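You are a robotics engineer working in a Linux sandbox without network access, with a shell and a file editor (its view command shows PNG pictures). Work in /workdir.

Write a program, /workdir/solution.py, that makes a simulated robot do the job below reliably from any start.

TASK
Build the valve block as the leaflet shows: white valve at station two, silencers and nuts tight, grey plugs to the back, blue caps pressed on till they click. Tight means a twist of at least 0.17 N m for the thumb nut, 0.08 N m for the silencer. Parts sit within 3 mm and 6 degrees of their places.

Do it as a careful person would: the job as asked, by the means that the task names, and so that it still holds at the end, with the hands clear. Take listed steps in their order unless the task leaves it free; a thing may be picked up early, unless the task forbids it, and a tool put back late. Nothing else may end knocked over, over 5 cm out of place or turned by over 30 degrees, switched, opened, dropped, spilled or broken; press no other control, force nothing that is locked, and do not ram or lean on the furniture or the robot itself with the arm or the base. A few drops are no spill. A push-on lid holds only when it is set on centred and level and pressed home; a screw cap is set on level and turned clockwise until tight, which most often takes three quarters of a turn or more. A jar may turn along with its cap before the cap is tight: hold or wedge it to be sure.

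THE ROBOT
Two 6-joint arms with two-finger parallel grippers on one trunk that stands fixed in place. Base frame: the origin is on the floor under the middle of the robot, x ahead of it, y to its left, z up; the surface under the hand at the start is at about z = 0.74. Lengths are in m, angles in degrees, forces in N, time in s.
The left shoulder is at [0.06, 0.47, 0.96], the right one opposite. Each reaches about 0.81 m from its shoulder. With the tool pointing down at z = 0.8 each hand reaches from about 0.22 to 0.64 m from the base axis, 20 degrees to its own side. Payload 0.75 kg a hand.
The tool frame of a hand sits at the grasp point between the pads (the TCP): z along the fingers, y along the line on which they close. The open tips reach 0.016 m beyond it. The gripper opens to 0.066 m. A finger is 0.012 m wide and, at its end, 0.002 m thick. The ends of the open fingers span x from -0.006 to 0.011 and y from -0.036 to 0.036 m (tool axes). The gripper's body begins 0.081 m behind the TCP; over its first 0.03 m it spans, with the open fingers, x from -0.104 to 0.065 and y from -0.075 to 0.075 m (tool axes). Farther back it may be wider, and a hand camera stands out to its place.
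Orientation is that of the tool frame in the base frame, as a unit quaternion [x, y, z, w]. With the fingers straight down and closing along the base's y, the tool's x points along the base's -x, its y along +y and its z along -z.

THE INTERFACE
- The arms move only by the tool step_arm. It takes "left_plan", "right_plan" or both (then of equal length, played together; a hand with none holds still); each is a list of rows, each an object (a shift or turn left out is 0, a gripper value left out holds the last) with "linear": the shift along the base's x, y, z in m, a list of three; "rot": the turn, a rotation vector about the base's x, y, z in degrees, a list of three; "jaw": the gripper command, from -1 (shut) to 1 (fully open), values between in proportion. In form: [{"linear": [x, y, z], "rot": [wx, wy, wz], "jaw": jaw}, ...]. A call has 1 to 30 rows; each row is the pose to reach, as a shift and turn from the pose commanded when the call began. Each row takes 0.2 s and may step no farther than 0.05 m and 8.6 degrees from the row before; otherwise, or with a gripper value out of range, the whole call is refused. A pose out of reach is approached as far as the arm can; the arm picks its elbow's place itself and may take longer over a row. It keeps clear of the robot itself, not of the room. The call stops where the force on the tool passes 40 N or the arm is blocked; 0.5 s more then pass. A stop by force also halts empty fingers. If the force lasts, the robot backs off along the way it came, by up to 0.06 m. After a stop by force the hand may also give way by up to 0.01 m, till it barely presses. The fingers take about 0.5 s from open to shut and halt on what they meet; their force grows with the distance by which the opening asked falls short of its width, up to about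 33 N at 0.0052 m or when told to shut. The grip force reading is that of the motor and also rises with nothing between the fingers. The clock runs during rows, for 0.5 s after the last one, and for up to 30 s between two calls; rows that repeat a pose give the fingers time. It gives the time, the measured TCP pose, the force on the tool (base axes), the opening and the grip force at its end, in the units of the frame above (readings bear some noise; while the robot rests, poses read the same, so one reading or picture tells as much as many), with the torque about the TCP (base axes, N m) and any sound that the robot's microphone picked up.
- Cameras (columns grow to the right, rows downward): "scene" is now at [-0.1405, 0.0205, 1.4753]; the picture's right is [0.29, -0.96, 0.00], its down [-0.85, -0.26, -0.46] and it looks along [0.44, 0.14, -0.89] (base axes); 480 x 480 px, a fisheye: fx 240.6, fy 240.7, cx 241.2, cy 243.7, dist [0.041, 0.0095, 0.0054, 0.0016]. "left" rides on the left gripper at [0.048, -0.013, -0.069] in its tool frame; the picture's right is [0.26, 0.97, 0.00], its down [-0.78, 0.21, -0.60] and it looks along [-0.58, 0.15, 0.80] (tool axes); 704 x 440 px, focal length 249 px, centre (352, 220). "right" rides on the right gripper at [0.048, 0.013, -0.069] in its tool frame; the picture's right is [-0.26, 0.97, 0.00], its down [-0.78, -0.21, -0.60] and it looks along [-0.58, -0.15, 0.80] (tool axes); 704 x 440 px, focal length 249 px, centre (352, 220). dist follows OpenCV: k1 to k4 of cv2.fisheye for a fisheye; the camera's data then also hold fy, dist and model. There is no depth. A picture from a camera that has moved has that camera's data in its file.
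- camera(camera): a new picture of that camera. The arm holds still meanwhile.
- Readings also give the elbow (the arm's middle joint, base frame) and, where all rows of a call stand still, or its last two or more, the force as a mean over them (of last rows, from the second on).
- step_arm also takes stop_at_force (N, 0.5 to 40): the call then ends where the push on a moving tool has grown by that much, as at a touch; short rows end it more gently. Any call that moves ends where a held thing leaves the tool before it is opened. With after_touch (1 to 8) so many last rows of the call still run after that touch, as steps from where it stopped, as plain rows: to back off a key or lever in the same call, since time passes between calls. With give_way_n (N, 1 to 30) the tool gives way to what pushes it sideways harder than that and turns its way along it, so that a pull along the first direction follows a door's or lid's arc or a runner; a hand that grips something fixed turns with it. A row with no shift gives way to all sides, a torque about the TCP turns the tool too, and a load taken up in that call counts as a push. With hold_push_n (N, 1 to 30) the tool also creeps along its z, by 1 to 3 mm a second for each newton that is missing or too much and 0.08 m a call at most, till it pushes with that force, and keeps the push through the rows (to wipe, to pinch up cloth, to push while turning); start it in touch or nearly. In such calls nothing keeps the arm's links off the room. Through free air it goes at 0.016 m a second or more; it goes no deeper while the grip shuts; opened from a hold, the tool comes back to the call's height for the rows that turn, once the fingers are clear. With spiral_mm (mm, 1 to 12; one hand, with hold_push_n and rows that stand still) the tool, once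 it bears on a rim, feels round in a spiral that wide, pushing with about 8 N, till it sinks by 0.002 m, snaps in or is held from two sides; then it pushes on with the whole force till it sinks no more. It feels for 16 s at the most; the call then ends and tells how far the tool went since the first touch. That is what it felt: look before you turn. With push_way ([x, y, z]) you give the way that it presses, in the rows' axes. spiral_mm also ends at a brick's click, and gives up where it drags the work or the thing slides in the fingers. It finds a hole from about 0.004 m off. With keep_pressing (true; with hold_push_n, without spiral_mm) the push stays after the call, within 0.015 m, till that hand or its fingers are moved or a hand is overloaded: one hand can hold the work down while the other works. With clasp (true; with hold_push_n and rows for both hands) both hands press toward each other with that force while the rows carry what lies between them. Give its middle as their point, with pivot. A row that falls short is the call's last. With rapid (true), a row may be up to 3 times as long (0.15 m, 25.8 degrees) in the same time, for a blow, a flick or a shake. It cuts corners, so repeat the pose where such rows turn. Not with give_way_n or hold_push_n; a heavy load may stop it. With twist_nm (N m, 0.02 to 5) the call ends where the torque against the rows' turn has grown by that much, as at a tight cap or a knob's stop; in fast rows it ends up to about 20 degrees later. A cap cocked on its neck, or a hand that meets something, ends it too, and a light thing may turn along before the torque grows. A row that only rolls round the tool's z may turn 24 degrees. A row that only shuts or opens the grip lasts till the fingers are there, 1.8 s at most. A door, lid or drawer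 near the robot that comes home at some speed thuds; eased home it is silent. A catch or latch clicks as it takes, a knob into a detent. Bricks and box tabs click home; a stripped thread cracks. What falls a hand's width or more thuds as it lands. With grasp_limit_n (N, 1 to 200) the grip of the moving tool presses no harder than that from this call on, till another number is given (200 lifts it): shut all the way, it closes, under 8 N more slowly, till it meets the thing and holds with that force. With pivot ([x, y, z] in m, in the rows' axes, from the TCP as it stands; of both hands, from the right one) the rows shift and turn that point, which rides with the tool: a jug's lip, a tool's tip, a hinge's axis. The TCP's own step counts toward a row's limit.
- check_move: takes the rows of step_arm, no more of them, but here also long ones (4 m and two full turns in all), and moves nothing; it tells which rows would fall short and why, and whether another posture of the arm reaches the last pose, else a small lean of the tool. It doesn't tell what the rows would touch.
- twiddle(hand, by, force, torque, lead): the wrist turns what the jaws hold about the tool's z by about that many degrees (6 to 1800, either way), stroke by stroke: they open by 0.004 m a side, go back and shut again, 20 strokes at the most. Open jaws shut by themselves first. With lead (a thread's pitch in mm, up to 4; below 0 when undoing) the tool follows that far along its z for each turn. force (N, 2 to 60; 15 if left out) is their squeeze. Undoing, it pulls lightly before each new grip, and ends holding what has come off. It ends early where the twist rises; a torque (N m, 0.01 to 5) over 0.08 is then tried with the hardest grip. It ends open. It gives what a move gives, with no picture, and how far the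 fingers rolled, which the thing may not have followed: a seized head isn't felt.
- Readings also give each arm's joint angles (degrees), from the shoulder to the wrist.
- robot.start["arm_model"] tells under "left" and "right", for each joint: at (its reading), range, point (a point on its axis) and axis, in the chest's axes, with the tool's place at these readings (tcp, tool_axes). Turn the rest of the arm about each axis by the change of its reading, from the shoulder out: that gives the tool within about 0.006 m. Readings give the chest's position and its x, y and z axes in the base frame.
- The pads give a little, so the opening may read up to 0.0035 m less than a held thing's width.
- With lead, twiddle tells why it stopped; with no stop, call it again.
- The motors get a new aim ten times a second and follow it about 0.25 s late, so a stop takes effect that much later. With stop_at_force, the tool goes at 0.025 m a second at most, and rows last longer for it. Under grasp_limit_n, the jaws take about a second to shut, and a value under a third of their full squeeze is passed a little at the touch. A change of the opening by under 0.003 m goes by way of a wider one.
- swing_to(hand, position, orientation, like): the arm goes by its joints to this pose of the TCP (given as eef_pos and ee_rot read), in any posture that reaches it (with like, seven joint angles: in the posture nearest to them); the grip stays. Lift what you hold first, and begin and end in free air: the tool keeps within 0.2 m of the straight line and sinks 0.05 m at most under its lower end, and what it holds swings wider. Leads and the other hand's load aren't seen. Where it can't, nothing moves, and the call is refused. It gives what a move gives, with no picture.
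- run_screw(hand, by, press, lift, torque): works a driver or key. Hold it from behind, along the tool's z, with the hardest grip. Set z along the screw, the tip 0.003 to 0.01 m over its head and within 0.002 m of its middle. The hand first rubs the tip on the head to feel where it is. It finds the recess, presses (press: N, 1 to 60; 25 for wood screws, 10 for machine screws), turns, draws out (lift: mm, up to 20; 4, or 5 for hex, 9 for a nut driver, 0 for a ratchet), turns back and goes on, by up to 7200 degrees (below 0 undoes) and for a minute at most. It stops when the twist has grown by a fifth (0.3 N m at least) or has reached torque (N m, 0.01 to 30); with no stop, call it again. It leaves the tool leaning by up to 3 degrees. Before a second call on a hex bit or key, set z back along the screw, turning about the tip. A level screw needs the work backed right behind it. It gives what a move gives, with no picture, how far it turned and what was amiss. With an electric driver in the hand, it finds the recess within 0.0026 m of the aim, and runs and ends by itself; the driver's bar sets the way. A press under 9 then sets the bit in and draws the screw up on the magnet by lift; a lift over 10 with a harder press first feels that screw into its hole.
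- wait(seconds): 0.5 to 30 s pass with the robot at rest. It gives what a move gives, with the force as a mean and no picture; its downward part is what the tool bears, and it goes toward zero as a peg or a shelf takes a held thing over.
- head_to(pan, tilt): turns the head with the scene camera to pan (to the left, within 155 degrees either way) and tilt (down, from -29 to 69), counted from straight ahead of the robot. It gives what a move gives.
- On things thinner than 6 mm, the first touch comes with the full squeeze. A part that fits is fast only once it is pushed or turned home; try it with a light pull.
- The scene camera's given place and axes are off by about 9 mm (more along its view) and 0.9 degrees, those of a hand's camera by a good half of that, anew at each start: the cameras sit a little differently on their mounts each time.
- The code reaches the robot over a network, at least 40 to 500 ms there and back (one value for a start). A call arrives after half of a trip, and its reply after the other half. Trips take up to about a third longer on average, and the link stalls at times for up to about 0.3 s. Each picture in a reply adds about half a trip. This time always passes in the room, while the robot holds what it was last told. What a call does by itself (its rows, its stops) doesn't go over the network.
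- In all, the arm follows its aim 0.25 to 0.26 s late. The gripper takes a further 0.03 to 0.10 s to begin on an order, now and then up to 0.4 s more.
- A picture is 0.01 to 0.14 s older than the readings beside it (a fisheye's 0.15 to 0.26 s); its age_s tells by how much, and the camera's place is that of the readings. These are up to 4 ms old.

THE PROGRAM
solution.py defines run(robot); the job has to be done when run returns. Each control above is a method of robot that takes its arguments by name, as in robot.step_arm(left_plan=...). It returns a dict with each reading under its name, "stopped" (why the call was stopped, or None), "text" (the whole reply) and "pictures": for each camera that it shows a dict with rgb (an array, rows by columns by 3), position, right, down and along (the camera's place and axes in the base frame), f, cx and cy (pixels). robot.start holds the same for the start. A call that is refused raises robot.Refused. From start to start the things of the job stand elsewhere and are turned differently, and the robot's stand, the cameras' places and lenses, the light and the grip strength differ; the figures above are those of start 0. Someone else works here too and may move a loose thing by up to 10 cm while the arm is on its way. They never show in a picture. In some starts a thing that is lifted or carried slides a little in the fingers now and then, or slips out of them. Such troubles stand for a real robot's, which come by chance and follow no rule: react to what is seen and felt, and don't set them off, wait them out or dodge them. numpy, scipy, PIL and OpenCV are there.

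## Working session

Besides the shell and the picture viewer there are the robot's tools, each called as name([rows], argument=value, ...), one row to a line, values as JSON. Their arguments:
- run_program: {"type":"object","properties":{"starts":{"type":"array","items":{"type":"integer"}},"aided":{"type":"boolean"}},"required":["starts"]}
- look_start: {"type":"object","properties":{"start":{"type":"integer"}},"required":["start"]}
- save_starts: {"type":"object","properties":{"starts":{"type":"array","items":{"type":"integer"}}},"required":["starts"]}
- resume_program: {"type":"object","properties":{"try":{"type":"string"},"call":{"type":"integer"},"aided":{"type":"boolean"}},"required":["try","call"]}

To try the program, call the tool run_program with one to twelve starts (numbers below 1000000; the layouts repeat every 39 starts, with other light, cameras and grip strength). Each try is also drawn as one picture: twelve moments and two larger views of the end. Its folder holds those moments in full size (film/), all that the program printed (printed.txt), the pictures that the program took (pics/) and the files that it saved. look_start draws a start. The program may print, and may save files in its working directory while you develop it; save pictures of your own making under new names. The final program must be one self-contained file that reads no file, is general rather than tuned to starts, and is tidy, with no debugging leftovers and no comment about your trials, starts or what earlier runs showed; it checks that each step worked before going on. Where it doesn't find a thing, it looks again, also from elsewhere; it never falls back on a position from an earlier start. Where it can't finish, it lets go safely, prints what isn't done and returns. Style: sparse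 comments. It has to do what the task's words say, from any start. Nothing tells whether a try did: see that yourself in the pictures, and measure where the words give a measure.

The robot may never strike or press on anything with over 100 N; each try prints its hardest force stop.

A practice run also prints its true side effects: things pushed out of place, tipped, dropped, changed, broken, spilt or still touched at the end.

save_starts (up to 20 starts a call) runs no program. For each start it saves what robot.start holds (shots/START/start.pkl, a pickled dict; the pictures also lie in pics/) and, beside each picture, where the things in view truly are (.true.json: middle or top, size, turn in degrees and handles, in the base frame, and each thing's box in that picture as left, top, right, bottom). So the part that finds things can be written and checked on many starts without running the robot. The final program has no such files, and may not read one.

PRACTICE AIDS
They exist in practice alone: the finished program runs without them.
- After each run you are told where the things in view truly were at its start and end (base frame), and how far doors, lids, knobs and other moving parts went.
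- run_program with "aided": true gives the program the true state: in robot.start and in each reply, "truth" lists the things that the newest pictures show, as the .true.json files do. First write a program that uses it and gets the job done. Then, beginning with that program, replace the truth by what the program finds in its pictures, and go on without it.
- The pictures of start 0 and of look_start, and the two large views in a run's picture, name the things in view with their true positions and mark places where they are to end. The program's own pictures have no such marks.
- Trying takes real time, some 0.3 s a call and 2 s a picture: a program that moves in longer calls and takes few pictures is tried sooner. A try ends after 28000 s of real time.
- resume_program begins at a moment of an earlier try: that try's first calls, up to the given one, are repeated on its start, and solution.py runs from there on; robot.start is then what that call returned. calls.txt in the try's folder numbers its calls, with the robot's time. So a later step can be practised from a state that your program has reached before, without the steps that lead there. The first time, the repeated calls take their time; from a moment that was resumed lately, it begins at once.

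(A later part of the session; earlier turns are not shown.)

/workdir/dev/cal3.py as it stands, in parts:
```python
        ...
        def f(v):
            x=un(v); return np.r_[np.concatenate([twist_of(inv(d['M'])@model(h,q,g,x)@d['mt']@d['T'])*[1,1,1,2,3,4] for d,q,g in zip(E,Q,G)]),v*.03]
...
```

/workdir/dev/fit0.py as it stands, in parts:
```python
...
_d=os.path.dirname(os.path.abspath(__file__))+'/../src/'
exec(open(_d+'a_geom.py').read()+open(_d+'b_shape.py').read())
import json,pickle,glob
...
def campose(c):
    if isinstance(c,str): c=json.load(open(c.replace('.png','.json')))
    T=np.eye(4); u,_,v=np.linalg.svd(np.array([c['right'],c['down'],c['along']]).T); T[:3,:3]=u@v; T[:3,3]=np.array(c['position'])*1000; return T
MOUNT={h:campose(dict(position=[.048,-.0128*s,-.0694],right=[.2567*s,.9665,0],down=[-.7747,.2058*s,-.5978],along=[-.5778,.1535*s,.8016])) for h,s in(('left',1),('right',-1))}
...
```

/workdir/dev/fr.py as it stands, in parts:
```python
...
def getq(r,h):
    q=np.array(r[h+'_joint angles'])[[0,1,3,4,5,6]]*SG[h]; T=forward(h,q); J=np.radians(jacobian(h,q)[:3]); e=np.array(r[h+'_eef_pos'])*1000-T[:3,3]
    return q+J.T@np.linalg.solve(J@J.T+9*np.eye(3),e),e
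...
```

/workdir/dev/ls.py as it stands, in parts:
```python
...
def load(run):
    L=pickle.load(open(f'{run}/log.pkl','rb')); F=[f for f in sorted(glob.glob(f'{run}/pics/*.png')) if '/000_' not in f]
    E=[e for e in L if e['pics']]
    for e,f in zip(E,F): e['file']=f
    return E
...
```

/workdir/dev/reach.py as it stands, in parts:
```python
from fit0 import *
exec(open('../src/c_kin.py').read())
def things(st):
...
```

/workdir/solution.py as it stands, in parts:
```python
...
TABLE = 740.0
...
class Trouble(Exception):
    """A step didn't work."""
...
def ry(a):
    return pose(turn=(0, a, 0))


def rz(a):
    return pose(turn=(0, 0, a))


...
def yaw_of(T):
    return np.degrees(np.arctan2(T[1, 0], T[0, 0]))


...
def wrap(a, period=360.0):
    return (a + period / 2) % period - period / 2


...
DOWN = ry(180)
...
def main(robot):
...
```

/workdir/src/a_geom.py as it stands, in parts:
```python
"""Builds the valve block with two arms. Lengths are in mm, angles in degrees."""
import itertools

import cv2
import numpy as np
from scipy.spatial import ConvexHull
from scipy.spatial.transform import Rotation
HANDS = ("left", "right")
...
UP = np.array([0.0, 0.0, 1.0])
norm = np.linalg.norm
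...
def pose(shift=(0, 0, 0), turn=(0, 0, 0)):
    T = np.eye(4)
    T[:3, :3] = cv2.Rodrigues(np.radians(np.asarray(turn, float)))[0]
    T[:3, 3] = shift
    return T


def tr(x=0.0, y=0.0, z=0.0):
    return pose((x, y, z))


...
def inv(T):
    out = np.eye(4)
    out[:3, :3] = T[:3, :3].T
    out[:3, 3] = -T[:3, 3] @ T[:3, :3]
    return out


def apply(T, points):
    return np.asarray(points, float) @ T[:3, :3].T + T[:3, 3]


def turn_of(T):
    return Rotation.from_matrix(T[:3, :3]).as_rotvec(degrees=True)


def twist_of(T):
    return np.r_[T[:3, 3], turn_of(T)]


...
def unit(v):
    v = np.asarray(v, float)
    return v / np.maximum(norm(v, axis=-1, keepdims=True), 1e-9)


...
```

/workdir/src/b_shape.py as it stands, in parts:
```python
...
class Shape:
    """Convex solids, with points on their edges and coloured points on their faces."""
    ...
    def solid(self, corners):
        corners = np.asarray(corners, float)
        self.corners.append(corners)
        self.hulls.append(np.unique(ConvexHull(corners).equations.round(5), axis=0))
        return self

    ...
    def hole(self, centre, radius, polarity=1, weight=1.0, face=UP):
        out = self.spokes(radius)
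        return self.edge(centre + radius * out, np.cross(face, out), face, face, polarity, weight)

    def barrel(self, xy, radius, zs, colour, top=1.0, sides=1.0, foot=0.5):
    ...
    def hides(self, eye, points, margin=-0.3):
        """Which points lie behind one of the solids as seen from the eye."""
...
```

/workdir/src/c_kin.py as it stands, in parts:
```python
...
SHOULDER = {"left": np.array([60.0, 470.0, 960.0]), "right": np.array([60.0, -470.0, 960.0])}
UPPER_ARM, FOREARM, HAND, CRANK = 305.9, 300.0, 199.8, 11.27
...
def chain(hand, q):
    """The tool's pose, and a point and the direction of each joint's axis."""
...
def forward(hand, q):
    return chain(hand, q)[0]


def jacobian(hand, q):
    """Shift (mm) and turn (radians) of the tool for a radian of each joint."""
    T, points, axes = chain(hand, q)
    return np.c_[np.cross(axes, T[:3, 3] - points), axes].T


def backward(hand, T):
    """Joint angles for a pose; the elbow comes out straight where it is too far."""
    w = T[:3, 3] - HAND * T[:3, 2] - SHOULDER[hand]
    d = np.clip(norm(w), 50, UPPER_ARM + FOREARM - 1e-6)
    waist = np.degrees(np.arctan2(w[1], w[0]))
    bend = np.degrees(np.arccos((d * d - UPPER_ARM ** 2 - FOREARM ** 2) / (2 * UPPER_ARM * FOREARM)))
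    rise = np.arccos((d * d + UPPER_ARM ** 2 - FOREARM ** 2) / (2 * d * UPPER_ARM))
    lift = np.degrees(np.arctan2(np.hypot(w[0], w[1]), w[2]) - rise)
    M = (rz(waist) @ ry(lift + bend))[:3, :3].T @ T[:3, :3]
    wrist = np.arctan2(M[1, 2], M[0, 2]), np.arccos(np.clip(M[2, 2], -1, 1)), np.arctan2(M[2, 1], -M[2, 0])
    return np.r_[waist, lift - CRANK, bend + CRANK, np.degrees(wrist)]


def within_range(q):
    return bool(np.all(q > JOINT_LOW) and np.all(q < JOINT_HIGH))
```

View /tmp/a.png

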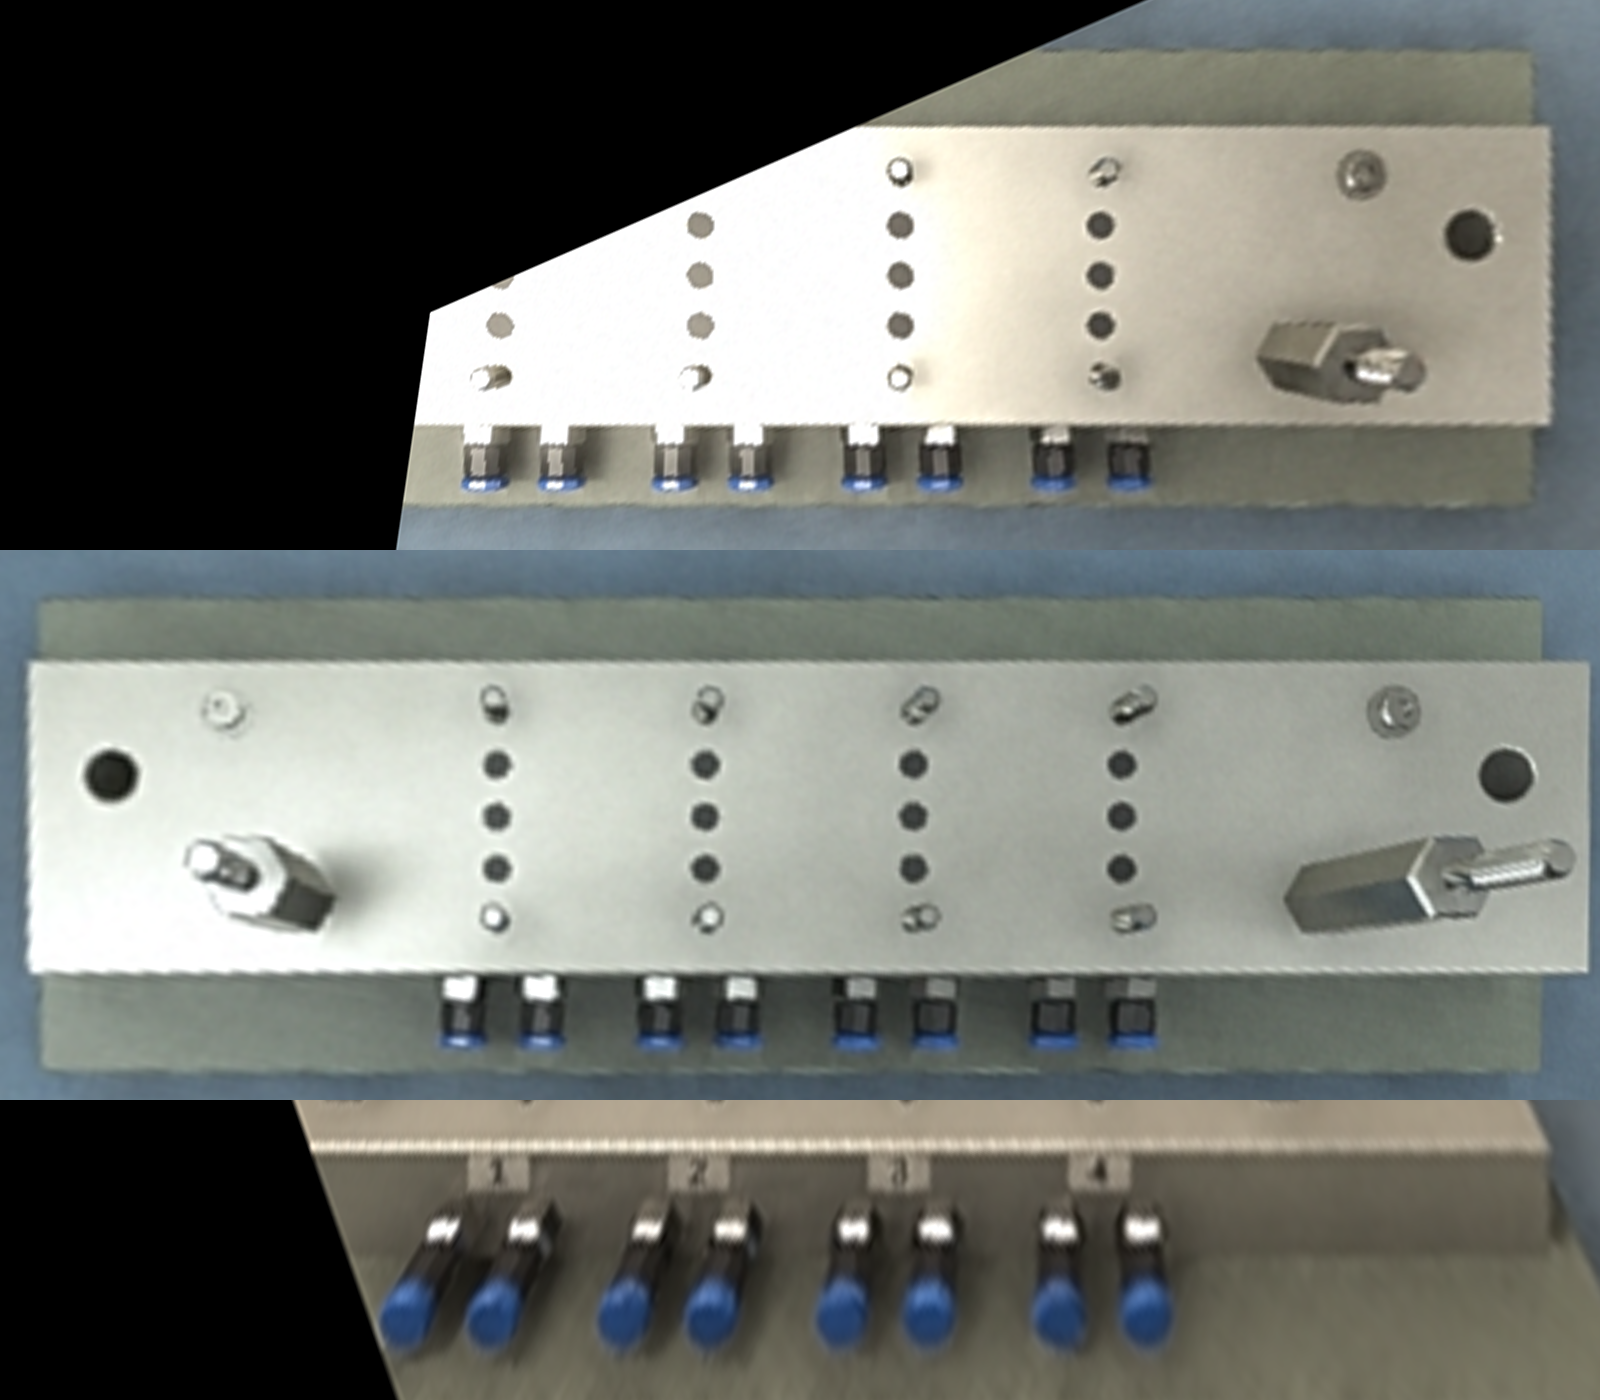

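```bash
cd /workdir/src && cat > d_parts.py <<'E'


# ---------------------------------------------------------------- the parts

STATIONS = (-60, -20, 20, 60)
PORTS = ((-134, 8), (134, 8))
STUDS = ((-98, -16), (98, -16))
DECK, STEM_Y = 30, 12


def manifold_shape():
    s = Shape(4.0).box((-157.8, 157.8), (-49.8, 49.8), (0, 6), "plate", sides=0)
    s.box((-149.8, 149.8), (-29.8, 29.8), (6, DECK), "steel")
    s.solid(list(itertools.product((-73, 73), (-46, -30), (9, 19))))
    s.spacing = 1.5
    for x in STATIONS:
        for y in (-10, 0, 10):
            s.hole((x, y, DECK), 2.5)
        for y in (-20, 20):
            s.barrel((x, y), 2.4, (DECK, 39.3), None, 0.3, 0.3, 0.3)
    for port, stud in zip(PORTS, STUDS):
        s.hole((*port, DECK), 4.9)
        s.barrel(stud, 6.8, (DECK, 69), None, 0.2, 0.2, 0.2).barrel(stud, 2.8, (69, 90.6), None)
    return s


def silencer_shape():
    s = Shape(1.5).barrel((0, 0), 4.7, (0, 8), "brass", top=0)
    return s.barrel((0, 0), 9.1, (8, 14), "brass", 0.1, 0.1, 0.1).barrel((0, 0), 8, (14, 36), "brass").hole((0, 0, 38), 6, 0)


def seal_shape():
    s = Shape(3.0).box((-76, 76), (-28, 28), (0, 4), "red", sides=0)
    s.spacing = 1.5
    for x, y in itertools.product(STATIONS, range(-20, 21, 10)):
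        s.hole((x, y, 4), 2.55, 0)
    return s


def valve_shape(colour):
    s = Shape().box((-11, 11), (-27, 27), (0, 9.6), "steel", top=0.6)
    s.box((-10.9, 10.9), (-26.9, 26.9), (9.6, 31.7), colour, foot=0)
    s.box((-10.4, 10.4), (-26.7, -2.7), (31.7, 34.7), colour, sides=0, foot=0.2)
    s.spacing = 1.3
    return s.barrel((0, STEM_Y), 4.4, (31.7, 63.5), None, sides=0.5, foot=0.2).hole((0, STEM_Y, 65), 3.4, 0, 0.5)


def bar_shape():
    s = Shape(3.0).box((-107.9, 107.9), (-7.9, 7.9), (0, 10), "steel")
    s.spacing = 1.0
    return s.hole((-98, 0, 10), 3.45, 0).hole((98, 0, 10), 3.45, 0)


def nut_shape():
    s = Shape(1.5).barrel((0, 0), 11.6, (0, 13), "steel", 0.3, 0.6, 0.3).hole((0, 0, 14), 10.7, 0)
    s.spacing = 0.7
    return s.hole((0, 0, 14), 3.05)


def coil_shape():
    s = Shape().box((-11, 11), (-13, 13), (0, 27.8), "black").box((-7.5, 7.5), (13, 24), (8.5, 23.7), "grey")
    s.spacing = 1.2
    return s.hole((0, 0, 27.8), 4.8).barrel((0, 18.5), 2, (23.7, 24.3), "orange", 0.5, 0, 0)


def cap_shape():
    return Shape(1.5).barrel((0, 0), 8.7, (0, 11.9), "blue")


SHAPES = {"manifold": manifold_shape(), "silencer": silencer_shape(), "seal": seal_shape(),
          "valve": valve_shape("teal"), "white valve": valve_shape("white"), "bar": bar_shape(),
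          "nut": nut_shape(), "coil": coil_shape(), "cap": cap_shape()}
ROUND = ("silencer", "nut", "cap")

# The leaflet's steps: each part and its seat in the manifold's frame.
STEPS = ([("silencer", tr(*xy, 22)) for xy in PORTS]
         + [("seal", tr(z=DECK))]
         + [("white valve" if x == STATIONS[1] else "valve", tr(x, 0, 34)) for x in STATIONS]
         + [("bar", tr(0, -16, 69))]
         + [("nut", tr(*xy, 79)) for xy in STUDS]
         + [("coil", tr(x, STEM_Y, 66)) for x in STATIONS]
         + [("cap", tr(x, STEM_Y, 94)) for x in STATIONS])
# How far over its seat a part first meets its pin, stud or port.
LEAD_IN = {"silencer": 8, "seal": 10, "valve": 6, "white valve": 6, "bar": 22, "nut": 12, "coil": 33, "cap": 5}


class Thing:
    def __init__(self, kind, T):
        self.kind, self.shape, self.T = kind, SHAPES[kind], T
        self.seat = None
E
cat > e_vision.py <<'E'


# ---------------------------------------------------------------- hand cameras

FOCAL, CENTRE, FRAME = 249.0, np.array([351.5, 219.5]), np.array([704, 440])
EDGE_NOISE = 1.8
Fit = collections.namedtuple("Fit", "T quality seen information")


def camera_pose(data):
    u, _, v = np.linalg.svd(np.array([data["right"], data["down"], data["along"]]).T)
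    T = pose(np.array(data["position"]) * 1000)
    T[:3, :3] = u @ v
    return T


def project(P):
    return FOCAL * P[..., :2] / np.maximum(P[..., 2:], 1) + CENTRE


def sample(image, uv):
    flat = np.clip(uv, -9e3, 9e3).reshape(len(uv), -1, 2).astype(np.float32)
    return cv2.remap(image, flat, None, cv2.INTER_LINEAR, borderMode=cv2.BORDER_REPLICATE).reshape(*uv.shape[:-1], -1)


def spread(*sigmas):
    return np.diag(np.square(np.array(sigmas, float)))


@functools.lru_cache(None)
def fingers(width):
    s = Shape()
    for side in (-1, 1):
        def inner(x, z):
            return np.array([x, side * (width / 2 + 0.102 * (16 - z)), z])

        def outer(x, z):
            return np.array([x, side * (width / 2 + 2.42 + 0.433 * (16 - z)), z])

        face = np.array([0.0, -side, 0.0])
        s.line(inner(6.7, 16), inner(-1, 16), face, -UP, 0, 2)
        s.line(inner(-2.67, 14), inner(-22.32, -40), face, -UP).line(outer(8.09, 14), outer(15.03, -20), face, -UP)
        s.line(inner(-0.3, -7.17), inner(-17.25, -53.68), face, face, 0, 0.5)
        s.line(inner(2.53, -5.9), inner(9.67, -41.69), face, face, 0, 0.5)
        s.solid([f(x, z) for f in (inner, outer) for x, z in ((7.7, 16), (-2, 16), (19, -39), (-22, -39))])
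        knuckle = ((19, -38), (24, -43), (26, -50), (24, -57), (-22, -39), (-30, -60), (21, -81), (-30, -81))
        s.solid([[x, side * (width / 2 + y), z] for y in (5.6, 28) for x, z in knuckle])
    return s


class Picture:
    """A hand camera's picture, with the camera's pose and a mask over the fingers."""

    def __init__(self, rgb, camera):
        self.rgb, self.camera = rgb, camera
        self.image = cv2.GaussianBlur(np.sqrt(rgb.astype(np.float32) + 8) * 16, (0, 0), 0.7)
        self.mask = np.full(rgb.shape[:2], 255, np.uint8)
        self.mask[4:-4, 4:-4] = 0

    def pixels(self, points):
        return project(apply(inv(self.camera), points))

    def silhouette(self, shape, T, grow=0):
        mask = np.zeros_like(self.mask)
        for corners in shape.corners:
            P = apply(inv(self.camera) @ T, corners)
            if P[:, 2].max() > 5:
                cv2.fillConvexPoly(mask, cv2.convexHull(project(P).round().astype(np.int32)), 255)
        return cv2.dilate(mask, np.ones((2 * grow + 1,) * 2, np.uint8))

    def cover(self, shape, T):
        self.mask |= self.silhouette(shape, T, 3)

    def free(self, uv):
        return sample(self.mask, uv)[..., 0] == 0

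    def outline(self, shape, T, others=()):
        eye = self.camera[:3, 3]
        edges = shape.outline(apply(inv(T), eye))
        for other in others:
            edges = edges[~other.shape.hides(apply(inv(other.T), eye), apply(inv(other.T) @ T, edges[:, :3]))]
        return edges

    def rays(self, T, edges):
        """Edge points in the camera's frame, their pixels, and their directions along and across."""
        T = inv(self.camera) @ T
        P = apply(T, edges[:, :3])
        uv = project(P)
        along = unit(project(P + 0.1 * edges[:, 3:6] @ T[:3, :3].T) - uv)
        return P, uv, along, along[:, ::-1] * [-1, 1]

    def nearest_edges(self, uv, along, across, polarity, radius):
        """The offset and the contrast of the best edge across each point."""
        s = np.arange(-radius - 2, radius + 2.01, 0.5)
        strip = s[:, None, None] * across[:, None, None] + np.array([[-1.0], [0], [1]]) * along[:, None, None]
        profile = sample(self.image, uv[:, None, None] + strip).mean(2)
        step = profile[:, 2:] - profile[:, :-2]
        size = np.where(step.sum(2) * polarity[:, None] < 0, 0, norm(step, axis=2) / 1.73)
        peak = (size[:, 1:-1] >= size[:, :-2]) & (size[:, 1:-1] > size[:, 2:])
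        k = (peak * np.sqrt(size[:, 1:-1]) * np.exp(-0.5 * (s[2:-2] / (0.8 * radius)) ** 2)).argmax(1)
        i = np.arange(len(k))
        a, b, c = size[i, k], size[i, k + 1], size[i, k + 2]
        return s[k + 2] + 0.25 * (a - c) / np.minimum(a - 2 * b + c, -1e-6) * peak[i, k], b * peak[i, k]

    def fit(self, shape, T, cov, radii=(6, 4, 3, 2, 2), others=(), start=None):
        """Moves the shape till its edges lie on those of the picture; T and cov are the prior."""
        prior, stiffness = T, np.linalg.inv(cov)
        T = T if start is None else start
        for n, radius in enumerate(radii):
            if n % 2 == 0:
                edges = self.outline(shape, T, others)
                edges = edges[self.free(self.rays(T, edges)[1])] if len(edges) else edges
            if len(edges) < 10:
                return Fit(prior, 0.0, 0.0, np.zeros((6, 6)))
            P, uv, along, across = self.rays(T, edges)
            offset, contrast = self.nearest_edges(uv, along, across, edges[:, 12], radius)
            weight = np.clip((contrast - 1.5) / 5, 0, 1) * edges[:, 13]
            g = (np.c_[across * FOCAL, -((uv - CENTRE) * across).sum(1)] / P[:, 2:]) @ (inv(self.camera) @ T)[:3, :3]
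            J = np.c_[g, np.radians(np.cross(edges[:, :3], g))]
            x, pull = np.zeros(6), stiffness @ twist_of(inv(prior) @ T)
            for scale in (0.6, 0.6, 0.3, 0.3, 0.3):
                w = weight / (1 + ((offset - J @ x) / (radius * scale)) ** 2) ** 2 / EDGE_NOISE ** 2
                x = np.linalg.solve(J.T * w @ J + stiffness, J.T @ (w * offset) - pull)
            T = T @ pose(x[:3], x[3:])
        seen = edges[:, 13].sum()
        return Fit(T, (weight * (abs(offset - J @ x) < 0.8)).sum() / (seen + 3), seen, J.T * w @ J)

    def search(self, shape, T, span, step, yaws, others=(), keep=4):
        """The poses on a level grid round T whose outlines lie best on edges."""
        image = cv2.GaussianBlur(self.image, (0, 0), 1.5)
        line = np.arange(-span, span + 0.1, step)
        grid = np.array(list(itertools.product(line, line, [0.0])))
        found = []
        for yaw in yaws:
            turned = turned_about(T, yaw)
            edges = self.outline(shape, turned, others)
            edges = edges[::1 + len(edges) // 200]
            if len(edges):
                P, _, along, across = self.rays(turned, edges)
                uv = project(P + (grid @ self.camera[:3, :3])[:, None])
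                over, beside = (sample(image, uv + 2 * d) - sample(image, uv - 2 * d) for d in (across, along))
                support = norm(over, axis=2) * (over.sum(2) * edges[:, 12] >= 0) - norm(beside, axis=2)
                weight = self.free(uv) * edges[:, 13]
                score = (np.clip(support / 25, 0, 1) * weight).sum(1) / (weight.sum(1) + 15)
                found += [(score[k], pose(grid[k]) @ turned) for k in np.argsort(-score)[:2]]
        return [T for _, T in sorted(found, key=lambda f: -f[0])[:keep]]


def find_mount(rgb, given, width):
    """The camera's true pose on the tool, from where the open fingers show."""
    picture, shape = Picture(rgb, given), fingers(round(width))
    P, _, _, across = picture.rays(np.eye(4), shape.edges[shape.edges[:, 13] >= 1])
    line = np.arange(-12, 12.1, 1.5)
    grid = np.array(list(itertools.product(line, line, np.arange(-20, 20.1, 2))), np.float32)
    uv = project(P + grid[:, None])
    grey = cv2.GaussianBlur(np.minimum(picture.image.mean(2), 170), (0, 0), 2)
    score = np.minimum(abs(sample(grey, uv + 3 * across) - sample(grey, uv - 3 * across)), 25).mean((1, 2))
    start = pose(given[:3, :3] @ grid[score.argmax()])
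    return tr(x=0.27) @ inv(picture.fit(shape, start, spread(5, 5, 5, 0.5, 0.5, 0.5)).T) @ given
E
python - <<'E'
s=open('a_geom.py').read()
s=s.replace("import itertools\n","import collections\nimport functools\nimport itertools\n").replace("from scipy.spatial import","from scipy.optimize import lsq_linear\nfrom scipy.spatial import")
s=s.replace("def turn_of(T):",'''def turned_about(T, yaw):
    return pose(T[:3, 3], (0, 0, yaw)) @ pose(-T[:3, 3]) @ T


def turn_of(T):''')
open('a_geom.py','w').write(s)
E
cd ../dev; python - <<'E'
from fr import *
for h in HANDS:
    A=[]
    for st in range(0,39,3):
        s=pickle.load(open(f'../shots/{st}/start.pkl','rb')); q,e=getq(s,h); A.append(twist_of(inv(MOUNT[h])@inv(forward(h,q))@campose(s['pictures'][h])))
    print(np.mean(A,0),np.std(A,0))
print({k:v for k,v in s.items() if k not in('pictures','arm_model','text')}); print({k:v for k,v in s['pictures']['left'].items() if k!='rgb'})
E
```

```text
[ 0.08  0.07  0.36 -0.   -0.04 -0.06] [0.17 0.19 0.39 0.04 0.05 0.06]
[-0.08  0.09  0.02 -0.    0.01 -0.02] [0.16 0.13 0.14 0.05 0.06 0.05]
{'stopped': None, 'clock': 0.0, 'left_eef_pos': [0.2683, 0.1114, 1.0803], 'left_ee_rot': [0.0, 1.0, 0.005, -0.003], 'left_contact_force': [-0.3, 0.2, 0.5], 'left_ft_torque': [-0.01, 0.0, -0.03], 'left_gripper_width': 0.0661, 'left_grasp_force': 0.0, 'left_joint angles': [59.9, 11.8, 0.0, 70.8, 0.0, 98.1, 59.8], 'left_elbow': [0.1201, 0.3661, 1.2408], 'right_eef_pos': [0.3342, -0.1159, 1.0067], 'right_ee_rot': [-0.001, 1.0, -0.005, -0.003], 'right_contact_force': [0.4, 0.2, -0.1], 'right_ft_torque': [0.0, 0.03, 0.0], 'right_gripper_width': 0.0661, 'right_grasp_force': 0.0, 'right_joint angles': [52.2, 18.3, 0.0, 75.4, 0.0, 87.0, 52.1], 'right_elbow': [0.1519, -0.3509, 1.2261], 'chest position':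 [-0.0001, 0.0, 0.9601], 'chest axes': [[1.0, 0.0, 0.0], [0.0, 1.0, 0.0], [0.0, 0.0, 1.0]], 'head pan, tilt': [9.9, 68.8]}
{'position': array([0.22, 0.1 , 1.15]), 'right': array([-0.26,  0.97,  0.01]), 'down': array([0.78, 0.2 , 0.6 ]), 'along': array([ 0.57,  0.16, -0.8 ]), 'f': 249.0, 'cx': 352.0, 'cy': 220.0, 'age_s': 0.028}
```

```bash
cd /workdir/src && cat > f_arm.py <<'E'


# ---------------------------------------------------------------- calibration

def gravity(hand, q):
    """The arm's own weight as a torque on each joint (N m)."""
    T, points, axes = chain(hand, q)
    centres = (points[1] + points[2]) / 2, (points[2] + points[3]) / 2, 0.55 * points[4] + 0.45 * T[:3, 3]
    levers = sum((c - points) * (np.arange(6) <= last)[:, None] for c, last in zip(centres, (1, 2, 4)))
    return 0.00785 * (levers[:, 0] * axes[:, 1] - levers[:, 1] * axes[:, 0])


class Belief:
    """A Kalman filter over both arms' errors and the manifold's place on the table."""
    # Joint offsets, sag, shift and tilt of the stand, shift and turn of the camera.
    ARM = [0.9, 0.5, 0.4, 2, 3.5, 2.5] + [0.05, 0.1, 0.15, 0.15] + [6, 6, 6, 0.3, 0.3] + [0.25] * 3 + [0.12] * 3

    def __init__(self):
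        self.x, self.cov = np.zeros(45), spread(*self.ARM, *self.ARM, 0, 0, 0)

    def errors(self, hand, x=None):
        return (self.x if x is None else x)[21 * HANDS.index(hand):][:21]

    def tool(self, hand, q, load, x=None):
        e = self.errors(hand, x)
        return pose(e[10:13], (*e[13:15], 0)) @ forward(hand, q + e[:6] + np.r_[0, e[6:10], 0] * load)

    def lens(self, hand, x=None):
        e = self.errors(hand, x)
        return pose(e[15:18], e[18:])

    def joints(self, hand, T):
        e = self.errors(hand)
        q = backward(hand, inv(pose(e[10:13], (*e[13:15], 0))) @ T) - e[:6]
        return q - np.r_[0, e[6:10], 0] * gravity(hand, q)

    def manifold(self, x=None):
        x = self.x if x is None else x
        return pose((x[42], x[43], TABLE), (0, 0, x[44]))

    def put_manifold(self, T, shift, turn):
        self.x[42:] = T[0, 3], T[1, 3], yaw_of(T)
        self.doubt_manifold(shift, turn)

    def doubt_manifold(self, shift, turn):
        self.cov[42:, 42:] += spread(shift, shift, turn)

    def slopes(self, view, hand, x):
        here, A = inv(view(x)), np.zeros((6, 45))
        for k in np.r_[21 * HANDS.index(hand) + np.arange(21), 42:45]:
            A[:, k] = twist_of(here @ view(x + 0.01 * np.eye(45)[k])) / 0.01
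        return A

    def update(self, view, hand, fit, floor):
        """view(x) is the manifold's pose in a picture for the state x; fit is where it was found."""
        x, prior = self.x, view(self.x)
        A = self.slopes(view, hand, x)
        noise = np.linalg.inv(fit.information + 1e-6 * np.eye(6))
        pull = noise @ np.linalg.solve(A @ self.cov @ A.T + floor, twist_of(inv(prior) @ fit.T))
        for _ in range(4):
            gain = self.cov @ A.T @ np.linalg.inv(A @ self.cov @ A.T + floor + noise)
            x, last = self.x + gain @ (twist_of(inv(view(x)) @ fit.T) + pull + A @ (x - self.x)), x
            if abs(x - last).max() < 0.3:
                break
            A = self.slopes(view, hand, x)
        keep = np.eye(45) - gain @ A
        self.x, self.cov = x, keep @ self.cov @ keep.T + gain @ (floor + noise) @ gain.T


# ---------------------------------------------------------------- arms

JOINT_SIGNS = {"left": np.array([-1, 1, 1, -1, 1, -1]), "right": np.ones(6)}
SAG = np.array([0, 0.19, 0.13, 0.6, 0.5, 0])
OPEN = 66.0


def rows_between(hand, a, b, shift=45.0):
    """How many rows it takes to go straight from one set of joint angles to another."""
    n = 1
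    while True:
        Ts = [forward(hand, q) for q in np.linspace(a, b, n + 1)]
        worst = max(max(norm(t[:3]) / shift, norm(t[3:]) / 8.2) for t in (twist_of(inv(s) @ T) for s, T in zip(Ts, Ts[1:])))
        if worst <= 1:
            return n
        n = int(np.ceil(n * worst))


def play(plans, **options):
    """Runs rows of joint aims, a list for each arm. Returns why they were stopped, or None."""
    for first in range(0, len(next(iter(plans.values()))), 30):
        parts = {arm: aims[first:first + 30] for arm, aims in plans.items()}
        reply = next(iter(plans)).robot.step_arm(**{arm.hand + "_plan": arm.rows(aims) for arm, aims in parts.items()}, **options)
        for arm, aims in parts.items():
            arm.note(reply)
            arm.aim = arm.q if reply["stopped"] else aims[-1]
        if reply["stopped"]:
            return reply["stopped"]
    return None


class Arm:
    def __init__(self, robot, hand, belief):
        self.robot, self.hand, self.belief = robot, hand, belief
        self.note(robot.start)
        self.aim, self.lag = self.q, np.zeros(6)
        self.held, self.grip = None, None
        data = robot.start["pictures"][hand]
        side = 1 if hand == "left" else -1
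        self.given_mount = camera_pose({"position": (0.048, -0.0128 * side, -0.0694), "right": (0.2567 * side, 0.9665, 0),
                                        "down": (-0.7747, 0.2058 * side, -0.5978), "along": (-0.5778, 0.1535 * side, 0.8016)})
        self.mount = find_mount(data["rgb"], self.given_mount, self.width)

    def fused(self, q, T, turn_weight):
        weights = np.r_[1, 1, 1, [turn_weight] * 3]
        here = forward(self.hand, q)
        J = weights[:, None] * self.slopes(q)
        miss = weights * np.r_[(T - here)[:3, 3], turn_of(T @ inv(here))]
        return q + np.linalg.solve(J.T @ J + 4 * np.eye(6), J.T @ miss)

    def note(self, reply):
        read = {key[len(self.hand) + 1:]: np.array(value) for key, value in reply.items() if key.startswith(self.hand)}
        q = read["joint angles"][[0, 1, 3, 4, 5, 6]] * JOINT_SIGNS[self.hand]
        self.q = self.fused(q, pose(1000 * read["eef_pos"]), 0)
        self.width, self.text = 1000 * float(read["gripper_width"]), reply["text"]
        self.force, self.torque = read["contact_force"], read["ft_torque"]

    def slopes(self, q, point=(0, 0, 0)):
        """Shift (mm) and turn (degrees) of a point of the tool for a degree of each joint."""
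        T, points, axes = chain(self.hand, q)
        return np.c_[np.radians(np.cross(axes, apply(T, point) - points)), axes].T

    def tool(self, q=None):
        q = self.q if q is None else q
        return self.belief.tool(self.hand, q, gravity(self.hand, q))

    def joints(self, T):
        return self.belief.joints(self.hand, T)

    def rows(self, aims):
        start = forward(self.hand, self.aim)
        return [{"linear": ((T - start)[:3, 3] / 1000).tolist(), "rot": turn_of(T @ inv(start)).tolist()}
                for T in (forward(self.hand, q) for q in aims)]

    def renew_aim(self):
        """Makes the commanded pose a known one; needs free air."""
        self.aim = self.q
        T = forward(self.hand, self.aim)
        self.note(self.robot.swing_to(hand=self.hand, position=(T[:3, 3] / 1000).tolist(),
                                      orientation=Rotation.from_matrix(T[:3, :3]).as_quat().tolist()))

    def command(self, aims, shift=45.0, **options):
        rows = [self.aim]
        for aim in aims:
            rows += list(np.linspace(rows[-1], aim, rows_between(self.hand, rows[-1], aim, shift) + 1)[1:])
        return play({self: rows[1:]}, **options)

    def aim_for(self, q):
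        return q - SAG * gravity(self.hand, q)

    def move(self, path, **options):
        stopped = self.command([self.aim_for(q) for q in path], **options)
        self.lag = self.aim - self.q
        return stopped

    def jaws(self, width, limit=200):
        row = {"jaw": float(np.clip(2 * width / OPEN - 1, -1, 1))}
        self.note(self.robot.step_arm(**{self.hand + "_plan": [row]}, grasp_limit_n=limit))

    def ways(self, q):
        """The way in which each joint comes to a low pose, so that friction always acts alike."""
        return np.array([1, 1, 1, -1, -1, 1])

    def run_in(self, q):
        """The last rows of a way down to q."""
        back = self.ways(q) * np.array([0.6, 3.0, 1.6, 1.2, 1.8, 2.5])
        return [q - k * back for k in (1, 1, 0.5, 0.2)] + [q - back * [0, 0, 0, 0, 0, 0.6], q, q]

    def miss(self, T, point):
        here = self.tool()
        return np.r_[apply(T, point) - apply(here, point), turn_of(T @ inv(here))]

    def edge_to(self, T, point, wiggle=True, **options):
        """A small step toward T in which no joint turns back against its friction."""
        ways, weights = self.ways(self.q), np.array([1, 1, 0.3, 0.4, 0.4, 1])
        A = np.vstack([weights[:, None] * self.slopes(self.q, point) * ways, 0.1 * np.eye(6)])
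        b = np.r_[weights * self.miss(T, point), np.zeros(6)]
        step = lsq_linear(A, b, ([0, 0, 0, 0, 0, -np.inf], np.inf), method="bvls").x
        moving = abs(step) > 0.012
        aim = np.where(moving, self.q + ways * step + self.lag, self.aim)
        # The robot ignores very small commands unless a larger one comes just before.
        stopped = self.command([aim - [0, 0, 0, 0, 0, 1.5]] * wiggle + [aim, aim], **options)
        self.lag = np.where(moving, self.aim - self.q, self.lag)
        return stopped

    def look(self):
        data = self.robot.camera(camera=self.hand)["pictures"][self.hand]
        self.q = self.fused(self.q, camera_pose(data) @ inv(self.given_mount), 3)
        picture = Picture(data["rgb"], self.camera())
        picture.cover(fingers(round(self.width)), self.tool())
        return picture

    def camera(self, q=None):
        return self.tool(q) @ self.mount @ self.belief.lens(self.hand)
E
cat > g_plan.py <<'E'


# ---------------------------------------------------------------- planning

Grip = collections.namedtuple("Grip", "T width lean cost")
PAD = np.array([3.1, 0, 11.0])
STRAIGHTEST = 30.0


@functools.lru_cache(None)
def hand_points(width):
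    """Points on the fingers, and sparser ones on the camera and the gripper's body."""
    tips = [(x, side * (width / 2 + y), 16 - d) for side in (-1, 1) for d in range(0, 57, 4)
            for x in np.linspace(-1.7 - 0.364 * d, 8 + 0.21 * d, 4 + d // 8) for y in np.linspace(0.1 * d, 2.4 + 0.433 * d, 2 + d // 20)]
    body = [(x, side * (width / 2 + y), -50) for side in (-1, 1) for x in range(-30, 27, 8) for y in (6, 13, 20, 28)]
    body += list(itertools.product((40, 50, 60), range(-25, 26, 10), [-60]))
    body += list(itertools.product(np.linspace(-104, 65, 17), np.linspace(-75, 75, 15), [-81]))
    return np.array(tips), np.array(body, float)


class Relief:
    """A height map of what stands on the table, widened by several margins."""
    CELL, CORNER, MARGINS = 2.0, np.array([60.0, -900.0]), (2, 4, 6, 10, 14)

    def __init__(self, things):
        heights = np.full((900, 520), TABLE, np.float32)
        solids = [apply(thing.T, corners) for thing in things for corners in thing.shape.corners]
        for P in sorted(solids, key=lambda P: P[:, 2].max()):
            cells = (16 * (P[:, :2] - self.CORNER) / self.CELL).astype(np.int32)
            cv2.fillConvexPoly(heights, cv2.convexHull(cells), P[:, 2].max(), shift=4)
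        self.maps = [cv2.dilate(heights, cv2.getStructuringElement(cv2.MORPH_ELLIPSE, (m + 1, m + 1))) for m in self.MARGINS]

    def over(self, points, level):
        """How far the lowest of the points is over the relief."""
        i, j = np.clip((points[:, :2] - self.CORNER) / self.CELL + 0.5, 0, (519, 899)).astype(int).T
        return (points[:, 2] - self.maps[level][j, i]).min()

    def crowding(self, T, width):
        tips, body = (apply(T, P) for P in hand_points(round(width)))
        for level, cost in ((2, 0), (1, 3), (0, 12)):
            if self.over(tips, level) > -2.5 and self.over(body, level + 2) > 3 + 4 * level:
                return cost
        return np.inf


def pinch(centre, tip_height, yaw, lean):
    """The tool's pose with the pads over centre and the lowest corner of the tips at tip_height."""
    R = rz(yaw) @ DOWN @ ry(-lean)
    low = apply(R, [[-1.7, 0, 16], [8, 0, 16]])[:, 2].min()
    return tr(*(np.array(centre) - apply(R, PAD)[:2]), tip_height - low) @ R


# Where a part can be pinched: centre, height of the fingertips, the tool's yaw, width and a cost.
PINCHES = {"silencer": [((0, 0), 21, 0, 16, 0)], "seal": [((0, 0), -2, 0, 56, 0)],
           "valve": [((0, 0), 15, 90, 22, 0), ((0, 0), 15, 0, 54, 8)], "bar": [((0, 0), 1, 0, 16, 0)],
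           "nut": [((0, 0), 3, 0, 24, 0)], "coil": [((0, 0), 12, 90, 22, 0)], "cap": [((0, 0), 3, 0, 17.5, 0)]}
PINCHES["white valve"] = PINCHES["valve"]
LEANS = (0, 8, -8, 16, -16, 24, -24, 30, -30, 36, 42, 48, 54)


@functools.lru_cache(None)
def grips_for(kind):
    return [Grip(pinch(centre, height, yaw + half, lean), width, lean, cost + (lean / 8) ** 2)
            for centre, height, yaw, width, cost in PINCHES[kind] for lean in LEANS
            for half in ((0,) if len(symmetries(kind)) > 1 else (0, 180))]


def symmetries(kind):
    return [rz(a) for a in range(0, 360, 15 if kind in ROUND else 180 if kind in ("seal", "bar") else 360)]


def strain(q):
    if not within_range(q) or q[2] < STRAIGHTEST:
        return np.inf
    return (max(0, 60 - q[2]) / 8) ** 2 + (max(0, abs(q[5]) - 150) / 6) ** 2 + abs(q[5]) / 200


def best_pose(arm, poses, relief, width):
    """The cost and the pose of the easiest of some tool poses."""
    best = np.inf, None
    for T in poses:
        cost = strain(arm.joints(tr(z=15) @ T))
        if cost < best[0]:
            cost += relief.crowding(T, width)
            if cost < best[0]:
                best = cost, T
    return best


def raised(arm, q, height):
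    """The joint angles with the tool at least that high, drawn in where the reach ends."""
    T = arm.tool(q)
    if T[2, 3] >= height:
        return q
    T[2, 3] = height
    inward = unit((SHOULDER[arm.hand] - apply(T, (0, 0, -HAND))) * [1, 1, 0])
    while True:
        up = arm.joints(T)
        if up[2] >= min(STRAIGHTEST, q[2]) - 2:
            up[5] = q[5] + wrap(up[5] - q[5])
            return up
        T = pose(inward) @ T
E
python - <<'E'
s=open('c_kin.py').read()
a=s.index('def jacobian'); b=s.index('def backward')
open('../dev/jac.py','w').write(s[a:b])
open('../dev/c_kin_old.py','w').write(s)
open('c_kin.py','w').write(s[:a]+s[b:])
E
sed -i "s#../src/c_kin.py#c_kin_old.py#" ../dev/fr.py
cat > h_job.py <<'E'


# ---------------------------------------------------------------- the job

PARK = {"left": tr(300, 620, 1000) @ DOWN, "right": tr(300, -620, 1000) @ DOWN}
FIT_FLOOR = spread(0.25, 0.25, 0.25, 0.08, 0.08, 0.08)


class Job:
    def __init__(self, robot):
        self.robot, self.belief = robot, Belief()
        self.arms = [Arm(robot, hand, self.belief) for hand in HANDS]
        self.manifold = Thing("manifold", np.eye(4))
        self.things = [self.manifold]

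    def relief(self, *without):
        return Relief([t for t in self.things if t not in without])

    def follow_manifold(self):
        self.manifold.T = self.belief.manifold()
        for thing in self.things:
            if thing.seat is not None:
                thing.T = self.manifold.T @ thing.seat

    def route(self, arm, goal):
        """Joint angles that lead over everything on the table to the goal."""
        relief = self.relief(arm.held)
        points = np.vstack(hand_points(round(arm.width)))
        if arm.held:
            points = np.vstack([points, apply(arm.grip, arm.held.shape.edges[:, :3])])
        line = np.linspace(arm.q, goal, 2 * rows_between(arm.hand, arm.q, goal, 30) + 1)
        tools = [arm.tool(q) for q in line]
        height = max(T[2, 3] - relief.over(apply(T, points), 4) for T in tools) + 25
        path = [raised(arm, q, height) for q in line[::2]]
        up = [raised(arm, arm.q, z) for z in np.arange(tools[0][2, 3] + 12, height - 8, 25)]
        down = [raised(arm, goal, z) for z in np.arange(tools[-1][2, 3], height - 8, 25)]
        return up + path[:len(up) > 0] + path + path[-1:] * (len(down) > 0) + down[::-1]

    def travel(self, arm, T, gently=True):
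        for other in self.arms:
            if other is not arm:
                self.park(other)
        last = arm.run_in(arm.joints(T)) if gently else [arm.joints(T)] * 3
        if arm.move(self.route(arm, last[0]) + last[1:]):
            raise Trouble("the arm was stopped on its way")

    def park(self, arm):
        if norm((arm.tool() - PARK[arm.hand])[:3, 3]) > 50:
            arm.move(self.route(arm, arm.joints(PARK[arm.hand])))

    def see_manifold(self, arm, picture):
        """Finds the manifold in a picture and learns from it. Returns whether it was found."""
        belief, hand, q, load = self.belief, arm.hand, arm.q, gravity(arm.hand, arm.q)
        assumed = picture.camera
        shape, others = self.manifold.shape, [t for t in self.things if t.seat is not None or t is arm.held]

        def view(x):
            return assumed @ inv(belief.tool(hand, q, load, x) @ arm.mount @ belief.lens(hand, x)) @ belief.manifold(x)

        A, T = belief.slopes(view, hand, belief.x), view(belief.x)
        cov = A @ belief.cov @ A.T + FIT_FLOOR
        shift, turn = np.sqrt(max(cov[0, 0], cov[1, 1])), np.sqrt(cov[5, 5])
        starts, radii = [T], (4, 3, 2, 2)
        if shift > 2:
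            starts = picture.search(shape, T, min(2.5 * shift, 48), 3, 3 * np.arange(-round(turn / 1.5), round(turn / 1.5) + 1), others)
            radii = (10, 8, 6, 4, 3, 2, 2, 2) if shift > 8 else (6, 4, 3, 2, 2, 2)
        fit = max((picture.fit(shape, T, cov, radii, others, start) for start in starts), key=lambda f: f.quality)
        if fit.quality < 0.45 or fit.seen < 40:
            return False
        belief.update(view, hand, fit, FIT_FLOOR)
        self.follow_manifold()
        picture.camera = arm.camera()
        return True
E
cd ../dev && cat > harness.py <<'E'


# ======== dev harness
import pickle, time, os, sys, traceback
cv2.setNumThreads(1)
np.set_printoptions(linewidth=220, suppress=True, precision=2)
OUT = open('out.txt', 'w')
def log(*a):
    print('#%d' % REC.n, *[round(float(x), 2) if isinstance(x, (float, np.floating)) else x for x in a], file=OUT, flush=True)
class Rec:
    def __init__(s, robot):
        s._r = robot; s.start = robot.start; s.Refused = robot.Refused; s.n = 0; s.log = []; s.truth = robot.start.get('truth'); s.last = robot.start
    def __getattr__(s, name):
        if name.startswith('__'): raise AttributeError(name)
        def f(**k):
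            r = getattr(s._r, name)(**k); s.n += 1
            if r.get('truth') and name == 'camera': s.truth = r['truth']
            if 'clock' in r: s.last = r
            s.log.append(dict(n=s.n, name=name, k=k, r={a: b for a, b in r.items() if a != 'pictures'}))
            ex = [l for l in r['text'].split('\n') if l and not l.startswith(('left_', 'right_', 'chest', 'head', 'clock', 'left joints', 'right joints', 'taken', 'stops so far'))]
            if ex or r['stopped']: log('   >>', name, r['stopped'], ex)
            return r
        return f
def truth_pose(t):
    T = pose([t['centre'][0] * 1000, t['centre'][1] * 1000, t['foot_top_z'][0] * 1000]) @ rz(t['yaw'])
    return T @ tr(y={'valve coil': -5.5, 'solenoid valve': 1}.get(t['name'], 0))
NAMES = {'manifold': 'valve manifold', 'seal': 'seal plate', 'bar': 'clamp bar', 'valve': 'solenoid valve', 'white valve': 'solenoid valve', 'coil': 'valve coil', 'cap': 'coil cap', 'nut': 'thumb nut', 'silencer': 'silencer'}
def truths():
    t = REC.truth or []
    return t['things'] if isinstance(t, dict) else t
def true_near(kind, T):
    c = [t for t in truths() if NAMES[kind] in t['name']]
    return min(c, key=lambda t: norm((truth_pose(t) - T)[:3, 3])) if c else None
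def rel_truth(kind, T):
    t, m = true_near(kind, T), true_near('manifold', T)
    if not t or not m: return None
    R = inv(truth_pose(m)) @ truth_pose(t)
    return np.r_[R[:3, 3], yaw_of(R), t['tilt']].round(1)
PICS = []
_look = Arm.look
def look(self):
    p = _look(self); p.n = REC.n
    p.rec = dict(n=REC.n, hand=self.hand, q=self.q, width=self.width, camera=p.camera, tool=self.tool(), mount=self.mount, fits=[], truth=truths(),
                 things=[(t.kind, t.T, t.seat is not None, t is self.held) for t in JOB.things]); PICS.append(p.rec)
    return p
Arm.look = look
_fit = Picture.fit
def fit_(self, shape, T, *a, **k):
    f = _fit(self, shape, T, *a, **k)
    if hasattr(self, 'rec'): self.rec['fits'].append((([n for n, s in SHAPES.items() if s is shape] + ['manifold'])[0], inv(self.camera) @ T, inv(self.camera) @ f.T, f.quality, f.seen))
    return f
Picture.fit = fit_
_upd = Belief.update
def upd(self, view, hand, fit, floor):
    log('manifold', hand, 'q', fit.quality, 'seen', int(fit.seen), twist_of(inv(view(self.x)) @ fit.T)); _upd(self, view, hand, fit, floor)
Belief.update = upd
MOVES = []
_play = play
def play(plans, **o):
    before = {a: (a.q, a.aim) for a in plans}; r = _play(plans, **o)
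    for a in plans: MOVES.append(dict(n=REC.n, hand=a.hand, q0=before[a][0], aim0=before[a][1], aims=np.array(plans[a]), q=a.q, held=a.held and a.held.kind, stopped=r, force=a.force, torque=a.torque))
    return r
class P_(pickle.Pickler):
    def persistent_id(s, o):
        if o is REC: return 'REC'
        if isinstance(o, type) and globals().get(o.__name__) is o and o.__module__ == Job.__module__: return 'class:' + o.__name__
        if isinstance(o, Shape):
            for n, x in SHAPES.items():
                if x is o: return 'shape:' + n
def freeze(o, memo):
    if id(o) in memo: return memo[id(o)]
    if o is REC: return ('@', 'REC')
    if isinstance(o, Shape):
        for n, x in SHAPES.items():
            if x is o: return ('@', 'SHAPES[%r]' % n)
    if isinstance(o, list): return [freeze(x, memo) for x in o]
    if isinstance(o, tuple): return ('#', type(o).__name__, [freeze(x, memo) for x in o])
    if isinstance(o, dict): return {k: freeze(x, memo) for k, x in o.items()}
    if type(o).__module__ == Job.__module__ and hasattr(o, '__dict__'):
        d = memo[id(o)] = {'@class': type(o).__name__}; d.update({k: freeze(x, memo) for k, x in o.__dict__.items()}); return d
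    return o
def thaw(o, memo):
    if id(o) in memo: return memo[id(o)]
    if isinstance(o, tuple):
        if o[0] == '@': return eval(o[1])
        x = [thaw(x, memo) for x in o[2]]; return tuple(x) if o[1] == 'tuple' else globals()[o[1]](*x)
    if isinstance(o, list): return [thaw(x, memo) for x in o]
    if isinstance(o, dict):
        if '@class' not in o: return {k: thaw(x, memo) for k, x in o.items()}
        c = globals()[o['@class']]; r = memo[id(o)] = c.__new__(c); r.__dict__.update({k: thaw(x, memo) for k, x in o.items() if k != '@class'}); return r
    return o
def checkpoint(tag=''):
    os.makedirs('ck', exist_ok=True); pickle.dump(freeze(JOB, {}), open('ck/%d.pkl' % REC.n, 'wb')); log('CHECKPOINT', tag, 'clock', REC.last['clock'], 'cpu', time.process_time())
def run(robot):
    global REC, JOB
    REC = Rec(robot)
    try:
        if RESUME:
            REC.n = RESUME[1]; JOB = thaw(pickle.load(open('/workdir/runs/%s/ck/%d.pkl' % RESUME, 'rb')), {})
        else: JOB = Job(REC)
        main(JOB)
    except Exception:
        log(traceback.format_exc()); print(traceback.format_exc()[-500:])
    finally:
        pickle.dump(dict(log=REC.log, pics=PICS, moves=MOVES), open('log.pkl', 'wb'))
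E
cat > mk.sh <<'E'
#!/bin/bash
# mk.sh experiment.py [run call]
cd /workdir; cat src/[a-z]_*.py dev/harness.py dev/$1 > solution.py
if [ -n "$2" ]; then echo "RESUME=('$2',$3)" >> solution.py; else echo "RESUME=None" >> solution.py; fi
python -c "import ast;ast.parse(open('solution.py').read())"
E
chmod +x mk.sh; cat ../runs/010_start10/calls.txt | head -5 | cut -c1-200; python - <<'E'
from reach import *
for st in (31,8,2,10): print(st,[(t['name'][-5:],(np.array(t['centre'])*1000).astype(int).tolist(),int(t['yaw'])) for t in things(st)])
print({t['name'] for st in range(39) for t in things(st)})
E
```

```text
1 3.9 s step_arm
2 4.9 s swing_to
3 6.4 s step_arm
4 7.3 s step_arm
5 8.2 s step_arm
31 [('ifold', [410, -16, 785], -96), ('plate', [492, -345, 757], -90), ('p bar', [422, -345, 760], -90), ('valve', [640, 174, 772], 69), (' coil', [518, -39, 754], 135), ('valve', [484, 206, 772], -159), (' coil', [565, 203, 754], 15), ('valve', [472, 322, 772], 137), (' coil', [521, 121, 754], -177), ('valve', [388, 264, 772], 10), (' coil', [332, 255, 754], -84), ('encer', [361, -292, 759], 144), (' rest', [467, -345, 747], -90), ('older', [262, -274, 747], -114), ('aflet', [697, -132, 873], -87)]
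8 [('ifold', [412, -42, 785], -92), ('plate', [530, -370, 757], -86), ('p bar', [460, -375, 760], -86), ('valve', [498, 251, 772], 105), (' coil', [485, 175, 754], -140), ('valve', [526, 91, 772], 73), (' coil', [414, 352, 754], 113), ('valve', [351, 255, 772], 174), (' coil', [277, 354, 754], 50), ('valve', [594, 364, 772], 6), (' coil', [662, 242, 754], -177), ('l cap', [293, 127, 746], -172), ('l cap', [247, -35, 746], 103), ('l cap', [270, -72, 746], 100), ('l cap', [306, -41, 746], 92), ('b nut', [299, -130, 747], -33)]
2 [('ifold', [429, -34, 785], -94), ('plate', [508, -366, 757], -65), ('p bar', [444, -396, 760], -65), ('valve', [574, 247, 772], 159), (' coil', [299, 239, 754], -27), ('valve', [444, 181, 772], 145), (' coil', [551, -118, 754], 127), ('valve', [369, 270, 772], -39), (' coil', [556, 7, 754], -80), ('valve', [581, 384, 772], 140), (' coil', [369, 389, 754], 106), ('l cap', [281, 53, 746], 125), ('l cap', [338, 107, 746], -123), ('l cap', [327, 2, 746], -135), ('b nut', [320, -140, 747], 53), ('encer', [333, -293, 766], 72)]
10 [('ifold', [464, -23, 785], -90), ('plate', [581, -356, 757], -93), ('p bar', [511, -352, 760], -93), ('valve', [590, 183, 772], 21), (' coil', [335, 77, 754], 43), ('valve', [301, 228, 772], 82), (' coil', [473, 328, 754], -148), ('valve', [574, 320, 772], 14), (' coil', [411, 315, 754], 11), ('valve', [505, 229, 772], 138), (' coil', [347, 287, 754], -48), ('l cap', [366, 174, 746], -90), ('l cap', [310, 159, 746], 147), ('l cap', [304, -18, 746], -88), ('b nut', [317, -70, 747], 12), ('encer', [289, -240, 759], 173)]
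{'silencer holder', 'clamp bar', 'valve manifold', 'seal plate', 'coil cap', 'thumb nut', 'silencer', 'ribbed rest', 'valve coil', 'leaflet', 'solenoid valve'}
```

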